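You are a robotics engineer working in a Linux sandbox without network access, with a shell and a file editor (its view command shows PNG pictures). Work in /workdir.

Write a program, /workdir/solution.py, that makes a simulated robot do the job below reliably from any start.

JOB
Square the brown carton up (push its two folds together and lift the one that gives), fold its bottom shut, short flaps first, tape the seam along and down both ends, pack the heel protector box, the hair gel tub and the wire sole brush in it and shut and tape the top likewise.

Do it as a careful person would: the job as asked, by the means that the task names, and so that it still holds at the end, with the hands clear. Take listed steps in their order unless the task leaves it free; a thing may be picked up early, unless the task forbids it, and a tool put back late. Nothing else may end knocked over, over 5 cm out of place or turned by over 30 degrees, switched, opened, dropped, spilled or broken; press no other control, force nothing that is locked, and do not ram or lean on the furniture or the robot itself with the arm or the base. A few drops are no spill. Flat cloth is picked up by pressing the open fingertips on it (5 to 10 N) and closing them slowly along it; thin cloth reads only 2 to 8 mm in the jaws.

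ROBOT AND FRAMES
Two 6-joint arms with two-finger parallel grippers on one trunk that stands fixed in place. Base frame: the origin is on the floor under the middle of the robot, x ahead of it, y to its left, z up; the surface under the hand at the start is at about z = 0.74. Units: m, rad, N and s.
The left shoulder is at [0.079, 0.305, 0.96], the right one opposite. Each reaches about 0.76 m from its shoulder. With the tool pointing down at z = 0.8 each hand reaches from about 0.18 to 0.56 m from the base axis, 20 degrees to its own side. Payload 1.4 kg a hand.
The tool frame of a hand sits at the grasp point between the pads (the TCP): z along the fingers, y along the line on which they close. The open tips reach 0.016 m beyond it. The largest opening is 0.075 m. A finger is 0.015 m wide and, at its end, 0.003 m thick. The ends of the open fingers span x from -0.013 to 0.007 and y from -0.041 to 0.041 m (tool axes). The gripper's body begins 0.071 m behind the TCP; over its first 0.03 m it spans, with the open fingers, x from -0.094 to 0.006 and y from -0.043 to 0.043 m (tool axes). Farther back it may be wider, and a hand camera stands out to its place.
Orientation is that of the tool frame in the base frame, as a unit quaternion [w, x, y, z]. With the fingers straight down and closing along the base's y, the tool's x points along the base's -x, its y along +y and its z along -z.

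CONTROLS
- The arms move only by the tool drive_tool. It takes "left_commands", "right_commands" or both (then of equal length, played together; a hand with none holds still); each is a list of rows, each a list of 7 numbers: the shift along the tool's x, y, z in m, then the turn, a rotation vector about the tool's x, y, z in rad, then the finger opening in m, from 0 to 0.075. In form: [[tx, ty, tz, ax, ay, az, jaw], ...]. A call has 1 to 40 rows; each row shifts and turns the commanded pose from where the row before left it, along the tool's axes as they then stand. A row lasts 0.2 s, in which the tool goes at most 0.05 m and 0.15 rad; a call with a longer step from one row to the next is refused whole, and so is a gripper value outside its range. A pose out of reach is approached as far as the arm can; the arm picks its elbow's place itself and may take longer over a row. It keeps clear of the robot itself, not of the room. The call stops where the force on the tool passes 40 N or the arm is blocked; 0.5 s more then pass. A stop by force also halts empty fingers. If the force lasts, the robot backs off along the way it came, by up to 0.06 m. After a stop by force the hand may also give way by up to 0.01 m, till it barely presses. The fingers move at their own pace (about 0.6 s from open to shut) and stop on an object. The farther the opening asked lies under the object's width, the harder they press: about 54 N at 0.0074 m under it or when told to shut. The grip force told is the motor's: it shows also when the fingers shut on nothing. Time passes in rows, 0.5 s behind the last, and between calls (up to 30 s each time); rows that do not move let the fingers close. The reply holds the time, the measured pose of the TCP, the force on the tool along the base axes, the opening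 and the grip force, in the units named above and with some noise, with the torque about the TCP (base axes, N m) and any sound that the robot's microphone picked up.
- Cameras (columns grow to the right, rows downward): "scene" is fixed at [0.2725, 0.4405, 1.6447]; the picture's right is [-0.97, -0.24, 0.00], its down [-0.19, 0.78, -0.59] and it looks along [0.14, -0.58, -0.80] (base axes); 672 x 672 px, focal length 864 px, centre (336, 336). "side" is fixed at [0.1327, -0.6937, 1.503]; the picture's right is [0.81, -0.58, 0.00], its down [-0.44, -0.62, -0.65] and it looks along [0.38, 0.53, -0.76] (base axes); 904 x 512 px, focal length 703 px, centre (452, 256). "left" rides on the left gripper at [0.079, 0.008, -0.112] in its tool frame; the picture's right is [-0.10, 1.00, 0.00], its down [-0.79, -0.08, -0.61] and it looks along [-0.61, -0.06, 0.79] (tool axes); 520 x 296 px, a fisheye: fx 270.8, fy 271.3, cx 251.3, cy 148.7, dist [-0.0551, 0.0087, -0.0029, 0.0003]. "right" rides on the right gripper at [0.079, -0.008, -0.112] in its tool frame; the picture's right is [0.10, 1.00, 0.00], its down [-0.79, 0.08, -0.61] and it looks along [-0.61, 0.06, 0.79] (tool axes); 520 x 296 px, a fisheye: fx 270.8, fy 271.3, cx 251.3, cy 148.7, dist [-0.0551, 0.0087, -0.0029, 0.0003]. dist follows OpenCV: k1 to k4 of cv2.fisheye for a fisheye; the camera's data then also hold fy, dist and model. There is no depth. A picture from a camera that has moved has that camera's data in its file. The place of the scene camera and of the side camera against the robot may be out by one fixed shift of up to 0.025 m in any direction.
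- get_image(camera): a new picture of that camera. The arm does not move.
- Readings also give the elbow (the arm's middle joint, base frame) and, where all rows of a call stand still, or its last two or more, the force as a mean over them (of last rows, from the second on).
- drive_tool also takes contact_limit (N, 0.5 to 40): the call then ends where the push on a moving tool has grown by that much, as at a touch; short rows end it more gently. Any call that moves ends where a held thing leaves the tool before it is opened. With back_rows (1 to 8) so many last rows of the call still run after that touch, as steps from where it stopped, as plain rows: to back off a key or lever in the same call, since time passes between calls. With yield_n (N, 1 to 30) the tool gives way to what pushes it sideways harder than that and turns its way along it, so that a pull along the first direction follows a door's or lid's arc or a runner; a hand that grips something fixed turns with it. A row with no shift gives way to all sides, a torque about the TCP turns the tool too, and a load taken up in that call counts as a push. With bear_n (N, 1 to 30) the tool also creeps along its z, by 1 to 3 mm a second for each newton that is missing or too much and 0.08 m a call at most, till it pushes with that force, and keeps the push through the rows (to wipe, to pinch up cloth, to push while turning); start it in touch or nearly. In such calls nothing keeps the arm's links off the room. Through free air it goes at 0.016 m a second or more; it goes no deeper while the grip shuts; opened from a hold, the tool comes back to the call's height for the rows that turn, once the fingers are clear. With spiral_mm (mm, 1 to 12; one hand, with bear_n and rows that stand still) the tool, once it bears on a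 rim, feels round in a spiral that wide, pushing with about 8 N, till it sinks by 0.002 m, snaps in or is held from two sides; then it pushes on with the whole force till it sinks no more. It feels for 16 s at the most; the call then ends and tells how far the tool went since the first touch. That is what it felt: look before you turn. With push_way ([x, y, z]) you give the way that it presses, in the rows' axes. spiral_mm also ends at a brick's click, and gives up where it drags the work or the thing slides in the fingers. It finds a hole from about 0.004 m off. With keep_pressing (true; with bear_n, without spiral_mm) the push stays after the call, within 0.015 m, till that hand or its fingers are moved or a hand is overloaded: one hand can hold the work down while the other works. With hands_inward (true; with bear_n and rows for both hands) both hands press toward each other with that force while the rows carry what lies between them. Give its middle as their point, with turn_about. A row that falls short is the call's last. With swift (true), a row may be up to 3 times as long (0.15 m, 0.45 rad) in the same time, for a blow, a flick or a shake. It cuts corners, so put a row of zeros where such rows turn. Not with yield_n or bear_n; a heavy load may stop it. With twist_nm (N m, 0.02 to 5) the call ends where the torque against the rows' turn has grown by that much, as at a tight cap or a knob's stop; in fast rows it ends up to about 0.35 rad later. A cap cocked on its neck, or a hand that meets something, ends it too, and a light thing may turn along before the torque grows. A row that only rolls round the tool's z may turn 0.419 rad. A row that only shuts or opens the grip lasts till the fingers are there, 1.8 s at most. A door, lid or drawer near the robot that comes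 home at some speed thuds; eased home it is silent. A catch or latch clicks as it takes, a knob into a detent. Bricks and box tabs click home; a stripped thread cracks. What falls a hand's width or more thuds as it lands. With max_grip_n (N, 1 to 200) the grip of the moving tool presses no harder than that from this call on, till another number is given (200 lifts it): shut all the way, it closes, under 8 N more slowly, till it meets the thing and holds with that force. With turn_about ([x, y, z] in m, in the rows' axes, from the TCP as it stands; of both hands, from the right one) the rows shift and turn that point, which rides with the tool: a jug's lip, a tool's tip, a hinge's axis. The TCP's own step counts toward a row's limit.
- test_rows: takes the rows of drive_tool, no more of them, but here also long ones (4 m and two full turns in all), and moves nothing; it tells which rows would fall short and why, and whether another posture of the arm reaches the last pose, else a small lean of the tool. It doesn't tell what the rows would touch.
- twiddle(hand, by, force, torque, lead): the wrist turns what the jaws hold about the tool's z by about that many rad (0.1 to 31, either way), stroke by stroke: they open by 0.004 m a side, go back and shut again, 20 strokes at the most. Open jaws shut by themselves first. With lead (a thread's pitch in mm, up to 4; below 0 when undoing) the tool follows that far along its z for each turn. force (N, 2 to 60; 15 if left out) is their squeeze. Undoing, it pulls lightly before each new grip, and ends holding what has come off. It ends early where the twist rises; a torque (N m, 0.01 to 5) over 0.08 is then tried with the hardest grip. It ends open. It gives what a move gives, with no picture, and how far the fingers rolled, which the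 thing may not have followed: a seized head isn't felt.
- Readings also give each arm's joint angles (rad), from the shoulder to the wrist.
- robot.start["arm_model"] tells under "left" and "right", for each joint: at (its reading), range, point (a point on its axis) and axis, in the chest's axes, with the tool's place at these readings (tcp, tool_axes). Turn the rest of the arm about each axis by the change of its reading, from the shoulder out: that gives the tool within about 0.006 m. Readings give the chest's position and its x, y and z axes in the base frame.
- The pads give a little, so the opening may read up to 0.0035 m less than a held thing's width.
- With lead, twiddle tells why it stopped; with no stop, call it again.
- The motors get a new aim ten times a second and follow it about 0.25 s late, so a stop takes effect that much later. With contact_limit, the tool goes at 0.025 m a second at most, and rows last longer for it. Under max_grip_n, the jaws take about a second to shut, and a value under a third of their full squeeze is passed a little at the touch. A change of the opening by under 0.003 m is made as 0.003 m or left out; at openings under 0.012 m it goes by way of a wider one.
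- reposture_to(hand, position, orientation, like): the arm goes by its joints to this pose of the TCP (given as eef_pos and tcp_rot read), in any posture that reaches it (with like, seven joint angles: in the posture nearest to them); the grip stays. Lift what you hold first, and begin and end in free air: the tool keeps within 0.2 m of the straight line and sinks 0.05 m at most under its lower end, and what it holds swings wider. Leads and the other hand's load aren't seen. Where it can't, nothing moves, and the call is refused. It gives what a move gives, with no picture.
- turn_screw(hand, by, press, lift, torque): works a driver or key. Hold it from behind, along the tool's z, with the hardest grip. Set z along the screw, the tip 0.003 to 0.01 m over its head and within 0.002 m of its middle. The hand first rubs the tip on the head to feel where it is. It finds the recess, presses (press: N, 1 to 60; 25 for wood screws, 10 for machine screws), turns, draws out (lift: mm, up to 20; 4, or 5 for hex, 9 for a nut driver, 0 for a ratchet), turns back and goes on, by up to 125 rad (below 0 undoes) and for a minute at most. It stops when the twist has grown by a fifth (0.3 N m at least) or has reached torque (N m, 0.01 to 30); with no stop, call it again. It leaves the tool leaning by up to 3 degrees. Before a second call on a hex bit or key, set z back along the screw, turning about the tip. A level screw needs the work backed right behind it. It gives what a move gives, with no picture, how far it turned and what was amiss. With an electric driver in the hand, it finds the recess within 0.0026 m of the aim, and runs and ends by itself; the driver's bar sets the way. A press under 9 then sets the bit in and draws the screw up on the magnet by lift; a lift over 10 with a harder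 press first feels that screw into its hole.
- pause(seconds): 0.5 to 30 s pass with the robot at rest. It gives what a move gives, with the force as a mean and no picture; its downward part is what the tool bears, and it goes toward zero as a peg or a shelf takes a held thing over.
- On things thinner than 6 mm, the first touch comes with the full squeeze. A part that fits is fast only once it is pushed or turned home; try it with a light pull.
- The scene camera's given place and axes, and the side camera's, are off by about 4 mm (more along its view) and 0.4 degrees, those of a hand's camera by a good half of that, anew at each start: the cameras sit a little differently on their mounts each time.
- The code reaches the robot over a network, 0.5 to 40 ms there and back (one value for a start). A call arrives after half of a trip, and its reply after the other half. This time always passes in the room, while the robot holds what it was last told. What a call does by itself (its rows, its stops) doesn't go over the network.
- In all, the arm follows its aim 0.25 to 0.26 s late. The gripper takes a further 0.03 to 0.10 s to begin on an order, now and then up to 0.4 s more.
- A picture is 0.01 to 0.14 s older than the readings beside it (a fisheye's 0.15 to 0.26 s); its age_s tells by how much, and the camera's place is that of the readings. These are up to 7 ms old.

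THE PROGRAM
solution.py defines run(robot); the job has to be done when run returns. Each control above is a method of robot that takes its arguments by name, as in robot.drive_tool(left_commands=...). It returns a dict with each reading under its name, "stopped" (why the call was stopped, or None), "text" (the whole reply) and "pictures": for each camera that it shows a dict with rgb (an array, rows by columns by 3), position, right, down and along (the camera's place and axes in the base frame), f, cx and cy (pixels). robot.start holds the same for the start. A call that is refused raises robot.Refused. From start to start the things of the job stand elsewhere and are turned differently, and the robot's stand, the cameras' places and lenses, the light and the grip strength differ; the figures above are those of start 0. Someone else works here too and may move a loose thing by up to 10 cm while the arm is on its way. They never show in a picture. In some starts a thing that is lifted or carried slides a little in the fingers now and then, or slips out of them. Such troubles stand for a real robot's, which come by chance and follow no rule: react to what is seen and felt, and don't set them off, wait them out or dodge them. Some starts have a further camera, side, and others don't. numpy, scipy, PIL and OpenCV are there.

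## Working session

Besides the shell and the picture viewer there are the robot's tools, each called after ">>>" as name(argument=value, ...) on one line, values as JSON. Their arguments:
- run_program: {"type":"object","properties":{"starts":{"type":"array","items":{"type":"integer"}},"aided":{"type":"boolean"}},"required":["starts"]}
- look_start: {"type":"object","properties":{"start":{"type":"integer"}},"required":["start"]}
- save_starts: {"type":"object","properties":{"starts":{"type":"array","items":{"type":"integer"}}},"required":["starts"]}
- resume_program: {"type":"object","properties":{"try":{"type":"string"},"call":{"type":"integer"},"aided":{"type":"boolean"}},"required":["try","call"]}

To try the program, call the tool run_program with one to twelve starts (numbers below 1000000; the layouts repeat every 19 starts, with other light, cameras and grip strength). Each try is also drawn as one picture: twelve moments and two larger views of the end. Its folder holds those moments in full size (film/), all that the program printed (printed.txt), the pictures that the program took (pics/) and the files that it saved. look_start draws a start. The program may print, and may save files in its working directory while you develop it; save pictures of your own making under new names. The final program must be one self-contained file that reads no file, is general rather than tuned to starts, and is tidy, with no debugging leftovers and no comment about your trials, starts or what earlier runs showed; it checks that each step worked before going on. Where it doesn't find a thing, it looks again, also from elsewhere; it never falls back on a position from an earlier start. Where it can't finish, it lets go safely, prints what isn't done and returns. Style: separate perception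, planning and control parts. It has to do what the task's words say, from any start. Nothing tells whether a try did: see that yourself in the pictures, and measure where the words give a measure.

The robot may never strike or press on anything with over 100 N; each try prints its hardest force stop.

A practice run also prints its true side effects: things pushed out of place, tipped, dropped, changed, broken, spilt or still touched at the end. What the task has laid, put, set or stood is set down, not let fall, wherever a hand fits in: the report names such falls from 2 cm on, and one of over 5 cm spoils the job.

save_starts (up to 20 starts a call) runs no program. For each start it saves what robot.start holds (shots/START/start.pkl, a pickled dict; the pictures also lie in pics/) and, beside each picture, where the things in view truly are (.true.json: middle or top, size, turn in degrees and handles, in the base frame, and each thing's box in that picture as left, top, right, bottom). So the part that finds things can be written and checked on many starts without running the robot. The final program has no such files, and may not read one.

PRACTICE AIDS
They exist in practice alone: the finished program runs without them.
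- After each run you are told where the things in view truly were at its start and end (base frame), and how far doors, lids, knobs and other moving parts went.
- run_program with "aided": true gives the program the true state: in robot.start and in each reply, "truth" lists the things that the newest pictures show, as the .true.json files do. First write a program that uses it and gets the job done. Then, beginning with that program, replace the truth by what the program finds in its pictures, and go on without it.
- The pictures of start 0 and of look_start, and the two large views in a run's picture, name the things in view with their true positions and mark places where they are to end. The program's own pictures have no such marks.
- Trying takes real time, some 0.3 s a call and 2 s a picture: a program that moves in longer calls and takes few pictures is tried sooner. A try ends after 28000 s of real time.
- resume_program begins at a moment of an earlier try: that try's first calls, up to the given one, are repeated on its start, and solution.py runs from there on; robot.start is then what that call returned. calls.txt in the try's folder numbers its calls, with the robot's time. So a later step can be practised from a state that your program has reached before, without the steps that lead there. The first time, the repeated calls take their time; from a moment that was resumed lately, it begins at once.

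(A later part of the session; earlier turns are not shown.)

```bash
cd /workdir; ls; wc -l src/* exp/* tools/*
```

```text
__pycache__
exp
pics
runs
shots
solution.py
src
start0
states
tmp
tools
  170 src/a_geom.py
   62 src/b0_camera.py
   68 src/b1_things.py
  135 src/b8_space.py
   53 src/b9_plans.py
  178 src/c_control.py
  141 src/dbg.py
   82 exp/close.py
   15 exp/e1.py
   17 exp/e2.py
   10 exp/e3.py
   23 exp/f1.py
   33 exp/f2.py
   29 exp/f3.py
   18 exp/f4.py
   24 exp/g1.py
   26 exp/g2.py
   17 exp/h1.py
   20 exp/t1.py
   24 exp/t2.py
   18 exp/t3.py
    4 tools/crop.py
   26 tools/layouts.py
    7 tools/lib.py
    5 tools/mk.sh
   20 tools/overview.py
   18 tools/sheet.py
 1243 total
```

```bash
cd /workdir; cat src/a_geom.py src/b1_things.py
```

```text
import math

import cv2
import numpy as np
from scipy import ndimage, optimize
from scipy.spatial.transform import Rotation

# =============================================================================
# Geometry
# =============================================================================

X, Y, Z = np.eye(3)
DEG = math.pi / 180


def vec(*v):
    return np.array(v, float)


def unit(v):
    v = np.asarray(v, float)
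    return v / np.linalg.norm(v, axis=-1, keepdims=True)


def wrap(a):
    return (a + math.pi) % (2 * math.pi) - math.pi


def rot(turn):
    """The matrix of a rotation vector, or a stack of them."""
    turn = np.asarray(turn, float)
    if turn.ndim == 1:
        return cv2.Rodrigues(turn)[0]
    return Rotation.from_rotvec(turn.reshape(-1, 3)).as_matrix().reshape(*turn.shape, 3)


def rotvec(R):
    return Rotation.from_matrix(R).as_rotvec()


def pose(p=(0, 0, 0), R=np.eye(3)):
    p = np.asarray(p, float)
    T = np.zeros(np.broadcast_shapes(p.shape[:-1], R.shape[:-2]) + (4, 4))
    T[..., :3, :3], T[..., :3, 3], T[..., 3, 3] = R, p, 1
    return T


def inverse(T):
    R = np.swapaxes(T[..., :3, :3], -1, -2)
    return pose(-(R @ T[..., :3, 3:])[..., 0], R)


def apply(T, points):
    """Points moved by a pose; a stack of poses gives a stack of results."""
    points = np.asarray(points, float)
    shift = T[..., :3, 3] if points.ndim == 1 else T[..., None, :3, 3]
    return points @ np.swapaxes(T[..., :3, :3], -1, -2) + shift


def shifted(T, shift):
    return pose(T[..., :3, 3] + shift, T[..., :3, :3])


def turn_about(point, turn):
    R = rot(turn)
    return pose(point - R @ point, R)


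def blend(A, B, s):
    turn = rotvec(A[:3, :3].T @ B[:3, :3])
    return pose((1 - s) * A[:3, 3] + s * B[:3, 3], A[:3, :3] @ rot(s * turn))


def gap(A, B):
    """Distance and angle between two poses."""
    return (float(np.linalg.norm(A[:3, 3] - B[:3, 3])),
            float(np.linalg.norm(rotvec(A[:3, :3].T @ B[:3, :3]))))


def yaw_of(T):
    return math.atan2(T[1, 0], T[0, 0])


def axes(z, y):
    """Tool axes with the fingers along z, closing along y as nearly as can be."""
    z = unit(z)
    x = unit(np.cross(y, z))
    return np.stack(np.broadcast_arrays(x, np.cross(z, x), z), -1)


def hand(yaw=0.0, pitch=0.0, lean=0.0):
    """Fingers down, facing yaw; then their tips swung forward (pitch) and to the left (lean)."""
    return rot(Z * yaw) @ rot(X * lean) @ rot(-Y * pitch) @ np.diag([-1.0, 1.0, -1.0])


class Kinematics:
    """Closed-form model of one arm, with the measures that the robot tells."""

    def __init__(self, model, chest):
        used = [0, 1, 3, 4, 5, 6]
        self.at = np.array(model["at"])[used]
        self.limits = np.array(model["range"])[used]
        self.points = np.array(model["point"])[used] + chest
        self.axes = np.array([unit(a) for a in np.array(model["axis"])[used]])
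        self.twists = np.zeros((6, 4, 4))
        self.twists[:, :3, :3] = np.cross(np.eye(3), self.axes[:, None])
        self.twists[:, :3, 3] = np.cross(self.points, self.axes)
        self.home = pose(np.array(model["tcp"]) + chest,
                         Rotation.from_matrix(np.array(model["tool_axes"]).T).as_matrix())
        base, shoulder, elbow, wrist, _, roll = self.points
        along = self.home[:3, 2]
        centre = roll + along * ((self.points[4] - roll) @ along)
        self.centre = apply(inverse(self.home), centre)
        self.base = base
        self.shoulder = (np.linalg.norm((shoulder - base)[:2]), shoulder[2])
        self.links = [np.linalg.norm(b - a) for a, b in ((shoulder, elbow), (elbow, wrist), (wrist, centre))]
        self.signs, self.zero = np.ones(6), np.zeros(6)
        angles = self._angles(self.home)[0]
        for i in range(6):
            moved = self.forward(self.at + 0.05 * np.eye(6)[i])
            self.signs[i] = np.sign(self._angles(moved)[0][i] - angles[i])
        self.zero = self.at - self.signs * angles

    def frames(self, q):
        """The rigid motion of every link away from the posture of the model."""
        turns = (q - self.at)[..., None, None]
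        steps = np.eye(4) + np.sin(turns) * self.twists + (1 - np.cos(turns)) * (self.twists @ self.twists)
        for i in range(1, 6):
            steps[..., i, :, :] = steps[..., i - 1, :, :] @ steps[..., i, :, :]
        return steps

    def forward(self, q):
        return self.frames(q)[..., -1, :, :] @ self.home

    def jacobian(self, q, point):
        """Six columns: how a point on the tool shifts (top) and the tool turns (bottom) with each joint."""
        frames = self.frames(q)
        axis = (frames[..., :3, :3] @ self.axes[:, :, None])[..., 0]
        on_axis = (frames[..., :3, :3] @ self.points[:, :, None])[..., 0] + frames[..., :3, 3]
        return np.swapaxes(np.concatenate([np.cross(axis, point[..., None, :] - on_axis), axis], -1), -1, -2)

    def _angles(self, T):
        """Angles of the links in the arm's plane, and how much stretch is left (m)."""
        centre = apply(T, self.centre) - self.base * vec(1, 1, 0)
        heading = np.arctan2(centre[..., 1], centre[..., 0])
        local = rot(-heading[..., None] * Z) @ T[..., :3, :3]
        x, z = local[..., 0], local[..., 2]
        third = np.arctan2(z[..., 0], z[..., 2]) % (2 * math.pi)
        swing = np.arcsin(np.clip(z[..., 1], -1, 1))
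        normal = np.cos(third)[..., None] * X - np.sin(third)[..., None] * Z
        roll = np.arctan2((np.cross(normal, x) * z).sum(-1), (normal * x).sum(-1))
        a, b, c = self.links
        r = np.hypot(centre[..., 0], centre[..., 1]) - self.shoulder[0] - c * np.sin(third)
        h = centre[..., 2] - self.shoulder[1] - c * np.cos(third)
        d = np.hypot(r, h)
        bend = np.arccos(np.clip((d * d - a * a - b * b) / (2 * a * b), -1, 1))
        first = np.arctan2(r, h) - np.arctan2(b * np.sin(bend), a + b * np.cos(bend))
        return np.stack([heading, first, bend, wrap(third - first - bend), swing, roll], -1), a + b - d

    def joints(self, T):
        return self.zero + self.signs * self._angles(T)[0]

    def slack(self, q):
        """How far (rad) a posture is from the nearest joint limit, or from a straight elbow."""
        return np.minimum(np.minimum(q - self.limits[:, 0], self.limits[:, 1] - q).min(-1), q[..., 2] - 0.3)

    def margin(self, T):
        """The slack at a tool pose; below 0 the pose is out of reach."""
        angles, stretch = self._angles(T)
        return np.minimum(self.slack(self.zero + self.signs * angles), 50 * stretch - 0.1)


class Block:
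    """A box that the arms keep clear of."""

    def __init__(self, frame, size):
        self.frame, self.half = frame, np.asarray(size, float) / 2


class Carton:
    """The carton: origin in its middle, x along the long walls, z from the bottom to the top.

    Sides 0 to 3 face +x, +y, -x and -y. The ends are -1 (bottom) and 1 (top). The skew is how far the short walls
    are from square, and a flap's angle counts inward from the plane of its wall.
    """

    LENGTH, WIDTH, CARD, FLAP = 0.2, 0.13, 0.0036, 0.066
    HINGE = (0.0443, 0.0482)  # from the middle to the flaps of a short and of a long wall

    def __init__(self, frame, skew=0.0, flaps=None):
        self.frame, self.skew = frame, skew
        self.flaps = {end: np.zeros(4) if flaps is None else np.array(flaps[end], float) for end in (-1, 1)}

    def moved(self, frame):
        return Carton(frame, self.skew, self.flaps)

    def folded(self, angles):
        """The same carton with some of the flaps at its +z end, by side, at other angles."""
        other = self.moved(self.frame)
        for side, angle in angles.items():
            other.flaps[1][side] = angle
        return other

    def upright(self):
        """The same carton named so that z points up and x to the robot's right."""
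        frame, skew, flaps = self.frame, self.skew, self.flaps
        if frame[2, 2] < 0:
            frame, skew = frame @ pose(R=rot(X * math.pi)), -skew
            flaps = {end: flaps[-end][[0, 3, 2, 1]] for end in (-1, 1)}
        if frame[1, 0] > 0:
            frame, flaps = frame @ pose(R=rot(Z * math.pi)), {end: np.roll(flaps[end], 2) for end in (-1, 1)}
        return Carton(frame, skew, flaps)

    def span(self, side):
        return self.LENGTH if side % 2 else self.WIDTH

    def wall(self, side, end=1):
        """A wall's frame: origin in the middle of its inner face, y outward, z toward that end."""
        sin, cos = math.sin(self.skew), math.cos(self.skew)
        sign = 1 if side < 2 else -1
        middle, out = (vec(sin, cos, 0) * self.WIDTH / 2, Y) if side % 2 else (X * self.LENGTH / 2, vec(cos, -sin, 0))
        return self.frame @ pose(sign * middle, axes(Z * end, sign * out))

    def flap(self, side, end, angle=None):
        """A flap's frame: origin in the middle of its hinge, y outward, z toward its free edge."""
        angle = self.flaps[end][side] if angle is None else angle
        return self.wall(side, end) @ pose(Z * self.HINGE[side % 2], rot(X * angle))

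    def panels(self):
        """The walls (side, 0) and the flaps (side, end) as blocks."""
        out = {}
        for side in range(4):
            out[side, 0] = Block(self.wall(side) @ pose(Y * self.CARD / 2),
                                 (self.span(side), self.CARD, 2 * self.HINGE[side % 2]))
            for end in (-1, 1):
                out[side, end] = Block(self.flap(side, end) @ pose((0, self.CARD / 2, self.FLAP / 2)),
                                       (self.span(side) - 0.005, self.CARD, self.FLAP))
        return out
```

```bash
cd /workdir; cat src/b0_camera.py src/b8_space.py src/b9_plans.py src/c_control.py
```

```text
# =============================================================================
# Perception
# =============================================================================

class View:
    """One picture with the camera that took it."""

    def __init__(self, picture, name=""):
        self.name = name
        self.rgb = np.ascontiguousarray(picture["rgb"])
        self.height, self.width = self.rgb.shape[:2]
        turn = np.column_stack([picture["right"], picture["down"], picture["along"]])
        self.pose = pose(picture["position"], Rotation.from_matrix(turn).as_matrix())
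        self.focal = vec(picture["f"], picture.get("fy", picture["f"]))
        self.centre = vec(picture["cx"], picture["cy"]) - 0.5
        self.dist = np.array(picture["dist"]) if picture.get("model") == "fisheye" else None

    @property
    def place(self):
        return self.pose[:3, 3]

    def _bent(self, angle):
        a2 = angle * angle
        k = self.dist
        return angle * (1 + a2 * (k[0] + a2 * (k[1] + a2 * (k[2] + a2 * k[3]))))

    def project(self, points):
        p = (np.asarray(points, float) - self.place) @ self.pose[:3, :3]
        if self.dist is None:
            return p[..., :2] / np.maximum(p[..., 2:], 1e-6) * self.focal + self.centre
        r = np.maximum(np.linalg.norm(p[..., :2], axis=-1, keepdims=True), 1e-9)
        angle = np.minimum(np.arctan2(r, p[..., 2:]), 1.7)
        return p[..., :2] / r * self._bent(angle) * self.focal + self.centre

    def rays(self, pixels):
        d = (np.asarray(pixels, float) - self.centre) / self.focal
        if self.dist is None:
            p = np.concatenate([d, np.ones_like(d[..., :1])], -1)
            p /= np.linalg.norm(p, axis=-1, keepdims=True)
        else:
            r = np.maximum(np.linalg.norm(d, axis=-1, keepdims=True), 1e-9)
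            angle = r.copy()
            for _ in range(8):
                angle = angle + (r - self._bent(angle))
            p = np.concatenate([d / r * np.sin(angle), np.cos(angle)], -1)
        return p @ self.pose[:3, :3].T

    def on_level(self, pixels, z):
        """Where the pixels' rays meet the level plane at that height."""
        d = self.rays(pixels)
        return self.place + d * ((z - self.place[2]) / np.minimum(d[..., 2:], -1e-6))

    def inside(self, pixels, border=0):
        return ((pixels[..., 0] >= border) & (pixels[..., 0] <= self.width - 1 - border)
                & (pixels[..., 1] >= border) & (pixels[..., 1] <= self.height - 1 - border))

    def sample(self, image, points):
        """The image's values at a two-dimensional array of points in space."""
        pixels = np.clip(self.project(points), -9, 4000).astype(np.float32)
        return cv2.remap(image, pixels[..., 0], pixels[..., 1], cv2.INTER_LINEAR)


# =============================================================================
# Planning: the room that the arms need
# =============================================================================

class Body:
    """The links and the hand of one arm as balls: rows of x, y, z and radius."""

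    UPRIGHT = vec(0, 0, math.pi / 2, 0, math.pi / 2, 0)
    # Link, and the ball's place ahead of and above the shoulder in the upright posture.
    LINKS = [(0, 0, 0, 0.05), (1, 0, 0.09, 0.04), (1, 0, 0.18, 0.04), (1, 0, 0.264, 0.052), (2, 0.05, 0.315, 0.048),
             (2, 0.11, 0.324, 0.036), (2, 0.155, 0.324, 0.036), (2, 0.2, 0.324, 0.036), (2, 0.245, 0.324, 0.046),
             (3, 0.315, 0.372, 0.038), (4, 0.319, 0.324, 0.038)]
    PALM = ([(-0.044, 0, -0.128, 0.033), (0.08, 0, -0.114, 0.018), (0.045, 0, -0.12, 0.008), (0.015, 0, -0.125, 0.008)]
            + [(x, y, -0.084, 0.019) for x in (-0.077, -0.044, -0.011) for y in (-0.026, 0, 0.026)])
    FINGER = np.array([(-0.003, 0.002, 0.011, 0.005), (-0.004, 0.003, 0.0, 0.007), (-0.008, 0.005, -0.015, 0.009),
                       (-0.009, 0.007, -0.033, 0.011), (-0.026, 0.007, -0.036, 0.011), (-0.012, 0.009, -0.056, 0.013),
                       (-0.04, 0.009, -0.056, 0.013), (-0.068, 0.009, -0.06, 0.013)])
    ENDS = 8  # so many of the last balls are the slim ends of the two fingers

    def __init__(self, kin):
        self.kin = kin
        back = [inverse(T) for T in kin.frames(self.UPRIGHT)]
        shoulder = apply(inverse(back[0]), kin.points[1])
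        self.owner = [link[0] for link in self.LINKS]
        self.centres = np.array([(*apply(back[i], shoulder + vec(x, 0, z)), 1) for i, x, z, _ in self.LINKS])
        self.radii = [link[3] for link in self.LINKS]

    def hand(self, jaw):
        fingers = np.stack([(self.FINGER + vec(0, jaw / 2, 0, 0)) * vec(1, s, 1, 1) for s in (1, -1)], 1)
        return np.vstack([self.PALM, fingers[::-1].reshape(-1, 4)])

    def balls(self, q, held):
        """The arm's balls in a posture, followed by those that ride on the tool."""
        frames = self.kin.frames(q)
        links = (frames[..., self.owner, :, :] @ self.centres[:, :, None])[..., 0]
        links[..., 3] = self.radii
        return np.concatenate([links, placed(frames[..., -1, :, :] @ self.kin.home, held)], -2)


def placed(T, balls):
    balls = np.asarray(balls, float).reshape(-1, 4)
    centres = apply(T, balls[:, :3])
    return np.concatenate([centres, np.broadcast_to(balls[:, 3:], centres.shape[:-1] + (1,))], -1)


def apart(a, b):
    """The least distance between two sets of balls."""
    p, q = a[..., :3], b[..., :3]
    squares = (p * p).sum(-1)[..., None] + (q * q).sum(-1)[..., None, :] - 2 * p @ np.swapaxes(q, -1, -2)
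    return (np.sqrt(np.maximum(squares, 0)) - a[..., :, None, 3] - b[..., None, :, 3]).min((-1, -2))


class Obstacles:
    """Blocks to keep clear of, blocks that the fingertips may touch, and perhaps the other arm's balls."""

    ARM_GAP = 0.015

    def __init__(self, blocks, balls=None, touched=()):
        self.count = len(blocks)
        blocks = [*blocks, *touched]
        back = inverse(np.array([b.frame for b in blocks]))
        self.turns, self.shifts = back[:, :3, :3].reshape(-1, 3).T, back[:, :3, 3].ravel()
        self.halves = np.array([b.half for b in blocks]).ravel()
        self.balls = balls

    def distances(self, balls):
        """Rows for the balls, columns for the blocks."""
        d = np.abs(balls[..., :3] @ self.turns + self.shifts) - self.halves
        x, y, z = d[..., 0::3], d[..., 1::3], d[..., 2::3]
        outside = np.sqrt(np.maximum(x, 0) ** 2 + np.maximum(y, 0) ** 2 + np.maximum(z, 0) ** 2)
        d = outside + np.minimum(np.maximum(np.maximum(x, y), z), 0) - balls[..., 3:]
        d[..., -Body.ENDS:, self.count:] = np.inf
        return d

    def room(self, balls):
        room = self.distances(balls).min((-1, -2))
        return room if self.balls is None else np.minimum(room, apart(balls, self.balls) - self.ARM_GAP)


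def find_route(body, held, obstacles, start, goal, wanted=0.03):
    """Postures that lead from one posture to another with room to spare, or None."""
    kin = body.kin
    low, high = np.minimum(kin.limits[:, 0] + 0.1, np.minimum(start, goal)), np.maximum(kin.limits[:, 1] - 0.1, np.maximum(start, goal))
    low[2] = min(0.5, start[2], goal[2])
    weights = vec(0.45, 0.45, 0.35, 0.2, 0.17, 0.08)
    ends = [(q, obstacles.room(body.balls(q, held)) - 0.002) for q in (start, goal)]
    rng = np.random.default_rng(0)

    def length(a, b):
        return np.linalg.norm((a - b) * weights, axis=-1)

    def fits(q):
        need = min(wanted, *(room + 0.15 * length(q, end) for end, room in ends))
        balls = body.balls(q, held)
        return obstacles.room(balls) >= need and np.linalg.norm(balls[len(body.LINKS) - 1, :2] - kin.base[:2]) > 0.1

    def clear(a, b):
        count = math.ceil(length(a, b) / 0.012)
        return all(fits(a + (b - a) * k / count) for k in rng.permutation(count) + 1)

    def chain(tree, i):
        return [] if i is None else chain(tree, tree[1][i]) + [tree[0][i]]

    if clear(start, goal):
        return [start, goal]
    trees = [([start], [None]), ([goal], [None])]
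    for attempt in range(1500):
        (nodes, parents), (others, _) = trees[attempt % 2], trees[1 - attempt % 2]
        spread = 0.25 + attempt / 1000
        target = np.clip(start + rng.uniform(-0.1, 1.1) * (goal - start) + rng.normal(0, spread, 6), low, high)
        near = int(length(np.array(nodes), target).argmin())
        q = nodes[near] + (target - nodes[near]) * min(1.0, rng.uniform(0.04, 0.2) / max(length(nodes[near], target), 1e-9))
        if not clear(nodes[near], q):
            continue
        nodes.append(q)
        parents.append(near)
        meet = int(length(np.array(others), q).argmin())
        if clear(q, others[meet]):
            i, j = (len(nodes) - 1, meet) if attempt % 2 == 0 else (meet, len(nodes) - 1)
            route = chain(trees[0], i) + chain(trees[1], j)[::-1]
            break
    else:
        return None
    for _ in range(40):
        i, j = sorted(rng.integers(0, len(route) - 1, 2))
        a, b = (route[k] + rng.uniform() * (route[k + 1] - route[k]) for k in (i, j))
        if i < j and clear(a, b):
            route = route[:i + 1] + [a, b] + route[j + 1:]
    short = [0]
    while short[-1] < len(route) - 1:
        short.append(next(k for k in range(len(route) - 1, short[-1], -1)
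                          if k == short[-1] + 1 or clear(route[short[-1]], route[k])))
    return [route[k] for k in short]


# =============================================================================
# Planning: how to hold the hand
# =============================================================================

def spread_turns():
    """Tool axes spread evenly over all ways in which the fingers point down or level."""
    out = []
    for slant in np.arange(0, 100, 9) * DEG:
        for heading in np.linspace(0, 2 * math.pi, max(1, round(36 * math.sin(slant))), endpoint=False):
            lean = rot(vec(math.sin(heading), -math.cos(heading), 0) * slant)
            out += [lean @ hand(roll) for roll in np.arange(-180, 180, 15) * DEG]
    return np.array(out)


TURNS = spread_turns()
TIP = vec(-0.003, 0, 0.016)  # the middle of the ends of the fingers


def turns_about(y, slants=np.arange(-90, 91, 5) * DEG):
    """Tool axes for fingers that close along a level line, either way round."""
    return np.concatenate([rot(np.outer(slants, y)) @ axes(-Z, y * sign) for sign in (1, -1)])


def touching(point, normal, turns, jaw=0.0):
    """Tool poses whose fingertips just touch a face over one of its points."""
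    proud = np.abs(normal @ turns)[..., :2] @ vec(0.007, jaw / 2 + 0.003)
    return pose(point + proud[..., None] * normal - turns @ TIP, turns)


class Stage:
    """One moment of a move: the poses to choose from, the push to exert and what stands round the arm."""

    def __init__(self, poses, space, push=np.zeros(3)):
        self.poses, self.space, self.push = poses, space, push


def choose(arm, stages, jaw, cost=0.0, least=0.0):
    """The pick among the stages' poses that leaves most reach and room, as a path; None where there is none."""
    margin = np.min([arm.kin.margin(s.poses) for s in stages], 0)
    able = np.flatnonzero((margin > 0.05) & np.isfinite(cost))
    if not len(able):
        return None
    margin = np.min([arm.margin(s.poses[able], s.push) for s in stages], 0)
    score = np.where(margin > 0.05, 3 * np.minimum(margin, 0.3), -np.inf) - np.broadcast_to(cost, len(stages[0].poses))[able]
    order = np.argsort(-score)[:1200]
    able, score, held = able[order], score[order], arm.held(jaw)
    room = np.min([s.space.room(arm.body.balls(arm.kin.joints(s.poses[able]), held)) for s in stages], 0)
    score = np.where(room >= least, score + 75 * np.minimum(room, 0.02), -np.inf)
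    best = int(score.argmax())
    arm.note = (round(float(margin[order][best]), 2), round(float(room[best]), 4), round(float(room.max()), 4))
    return [(s.poses[able[best]], s.push) for s in stages] if np.isfinite(score[best]) else None


# =============================================================================
# Control
# =============================================================================

OPEN, SHUT = 0.075, 0.0
ROW_TIME, MAX_ROWS = 0.2, 40
SIDES = ("left", "right")
STIFFNESS = vec(80, 80, 80, 10, 10, 10)  # N m per rad, from the shoulder to the wrist
LEVERS = vec(0.5, 0.5, 0.35, 0.25, 0.19, 0.06)  # about how far the fingertips are from each joint's axis
FINGERTIP = vec(0, 0, 0.016)
NO_FORCE = np.zeros(3)


class Trouble(Exception):
    """A step that did not work."""


class Arm:
    """One arm: its model, its last reading, the pose aimed at and the pose that it was told for that."""

    def __init__(self, side, reading, model):
        self.side = side
        self.kin = Kinematics(model[side], np.array(reading["chest position"]))
        self.body = Body(self.kin)
        self.read(reading)
        self.aim, self.told = self.pose.copy(), self.pose.copy()
        self.push, self.point = NO_FORCE, FINGERTIP  # the force that this point of the tool is to exert
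        self.weight, self.weight_at = 0.0, vec(0, 0, 0)  # what the hand carries
        self.cargo = np.zeros((0, 4))
        self.trim = np.zeros(6)  # what is added to the joints against friction and unforeseen loads
        self.jaw = OPEN if self.width > OPEN - 0.003 else self.width

    def read(self, reading):
        w, x, y, z = reading[self.side + "_tcp_rot"]
        self.pose = pose(reading[self.side + "_eef_pos"], Rotation.from_quat([x, y, z, w]).as_matrix())
        self.force = np.array(reading.get(self.side + "_mean force", reading[self.side + "_ft_force"]))
        self.moment = np.array(reading[self.side + "_moment"])
        self.width = reading[self.side + "_grip_width"]
        self.q = np.array(reading[self.side + "_joint angles"])[[0, 1, 3, 4, 5, 6]]

    def give(self, T, push):
        """The posture at a pose, and how far its soft joints give way under the load and the push."""
        q = self.kin.joints(T)
        torque = sum((force[..., None, :] @ self.kin.jacobian(q, apply(T, point))[..., :3, :])[..., 0, :]
                     for point, force in ((self.point, push), (self.weight_at, Z * self.weight)))
        return q, torque / STIFFNESS

    def loaded(self, T, push):
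        """The pose to tell so that the soft arm stands at T while it bears its load and pushes."""
        q, give = self.give(T, push)
        return self.kin.forward(q + give + self.trim) @ inverse(self.kin.forward(q)) @ T

    def retrim(self, most):
        """Make up for what the arm trails behind its aim, with about so many newtons at most."""
        limit = most * LEVERS / STIFFNESS
        self.trim = np.clip(self.trim + 0.8 * (self.kin.joints(self.aim) - self.kin.joints(self.pose)), -limit, limit)

    def margin(self, T, push=NO_FORCE):
        """How far (rad) the arm stays from its limits at a pose, and at the pose that it is told for that."""
        q, give = self.give(T, push)
        return np.minimum(self.kin.margin(T), self.kin.slack(q + give))

    def held(self, jaw=None):
        """The balls that ride on the tool: its cargo, then the hand."""
        return np.vstack([self.cargo, self.body.hand(max(self.jaw, self.width) if jaw is None else jaw)])

    def balls(self, T=None, jaw=None):
        return self.body.balls(self.kin.joints(self.aim if T is None else T), self.held(jaw))


class Rig:
    """The robot, driven by tool poses in the base frame. A stage is a pose, or a pose and a push."""

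    def __init__(self, robot, model=None):
        self.robot = robot
        self.left, self.right = self.arms = [Arm(s, robot.start, model or robot.start["arm_model"]) for s in SIDES]
        self.reply = robot.start

    def note(self, reply):
        self.reply = reply
        for arm in self.arms:
            arm.read(reply)
        return reply

    def follow(self, paths, jaws=None, speed=0.15, spin=0.6, **options):
        """Lead the arms through their lists of stages, in step. Returns why it stopped early, or None."""
        jaws = jaws or {}
        arms = [a for a in self.arms if a in paths or a in jaws]
        steps = {a: [(a.aim, a.push, a.told)] for a in arms}
        for i in range(max([len(p) for p in paths.values()] + [1])):
            goals = {}
            for a in arms:
                stage = paths[a][min(i, len(paths[a]) - 1)] if a in paths else (a.aim, a.push)
                aim, push = stage if isinstance(stage, tuple) else (stage, NO_FORCE)
                goals[a] = (aim, push, a.loaded(aim, push) if a in paths else a.told)
            gaps = [gap(steps[a][-1][2], goals[a][2]) for a in arms]
            count = max(1, *(math.ceil(max(d / speed, r / spin) / ROW_TIME - 1e-6) for d, r in gaps))
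            for a in arms:
                start, goal = steps[a][-1], goals[a]
                steps[a] += [(blend(start[0], goal[0], s), (1 - s) * start[1] + s * goal[1], blend(start[2], goal[2], s))
                             for s in np.arange(1, count + 1) / count]
        for a in arms:
            a.jaw = float(np.clip(jaws.get(a, a.jaw), SHUT, OPEN))
        for first in range(0, len(steps[arms[0]]) - 1, MAX_ROWS):
            parts = {a: steps[a][first:first + MAX_ROWS + 1] for a in arms}
            rows = {a.side + "_commands": [self._row(A[2], B[2], a.jaw) for A, B in zip(p, p[1:])]
                    for a, p in parts.items()}
            reply = self.note(self.robot.drive_tool(**rows, **options))
            stopped = reply["stopped"] or ("out of reach" if "out of reach" in reply["text"] else None)
            for a in arms:
                a.aim, a.push, a.told = (a.pose.copy(), NO_FORCE, a.pose.copy()) if stopped else parts[a][-1]
                a.trim = a.trim * (not stopped)
            if stopped:
                return stopped
        return None

    @staticmethod
    def _row(A, B, jaw):
        step = inverse(A) @ B
        return [float(v) for v in (*step[:3, 3], *rotvec(step[:3, :3]), jaw)]

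    def move(self, arm, *path, jaw=None, **options):
        return self.follow({arm: list(path)}, {} if jaw is None else {arm: jaw}, **options)

    def other(self, arm):
        return self.right if arm is self.left else self.left

    def travel(self, arm, goal, blocks, jaw=None, speed=0.24):
        """Take an arm through free air to a pose, round the blocks and the other arm."""
        arm.trim = np.zeros(6)
        held = arm.held(None if jaw is None else max(jaw, arm.width))
        route = find_route(arm.body, held, Obstacles(blocks, self.other(arm).balls()),
                           arm.kin.joints(arm.aim), arm.kin.joints(goal))
        if route is None:
            raise Trouble("the %s arm has no free way" % arm.side)
        path = []
        for a, b in zip(route, route[1:]):
            count = max(1, math.ceil(np.abs(b - a).max() / 0.02))
            path += [arm.kin.forward(a + (b - a) * k / count) for k in range(1, count + 1)]
        rows = [arm.aim]
        for T, ahead in zip(path, path[1:]):
            far, turn = gap(rows[-1], ahead)
            if max(far / speed, turn / 0.7) > 0.9 * ROW_TIME:
                rows.append(T)
        return self.move(arm, *rows[1:], goal, jaw=jaw, speed=speed, spin=0.7)

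    def reposture(self, arm, goal):
        """Go to a pose by the joints; this also ties the robot's commanded pose to the one on record."""
        told = arm.loaded(goal, NO_FORCE)
        x, y, z, w = Rotation.from_matrix(told[:3, :3]).as_quat()
        self.note(self.robot.reposture_to(hand=arm.side, position=told[:3, 3].tolist(), orientation=[w, x, y, z]))
        arm.aim, arm.push, arm.told = goal, NO_FORCE, told

    def creep(self, paths, most=10.0, speed=0.06, **options):
        """Lead the arms through their stages one at a time, so that they keep to the way against resistance."""
        for i in range(max(len(p) for p in paths.values())):
            stopped = self.follow({a: [p[min(i, len(p) - 1)]] for a, p in paths.items()}, speed=speed, **options)
            if stopped:
                return stopped
            for a in paths:
                a.retrim(most)
        return None

    def settle(self, arm, rounds=2):
        """Take out what the soft arm trails behind its aim in free air."""
        for _ in range(rounds):
            if max(np.multiply(gap(arm.pose, arm.aim), (1, 0.1))) < 0.002:
                break
            arm.retrim(8.0)
            self.move(arm, arm.aim)

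    def grip(self, arm, jaw, **options):
        return self.follow({}, {arm: jaw}, **options)

    def rest(self, seconds=0.5):
        self.note(self.robot.pause(seconds=seconds))
```

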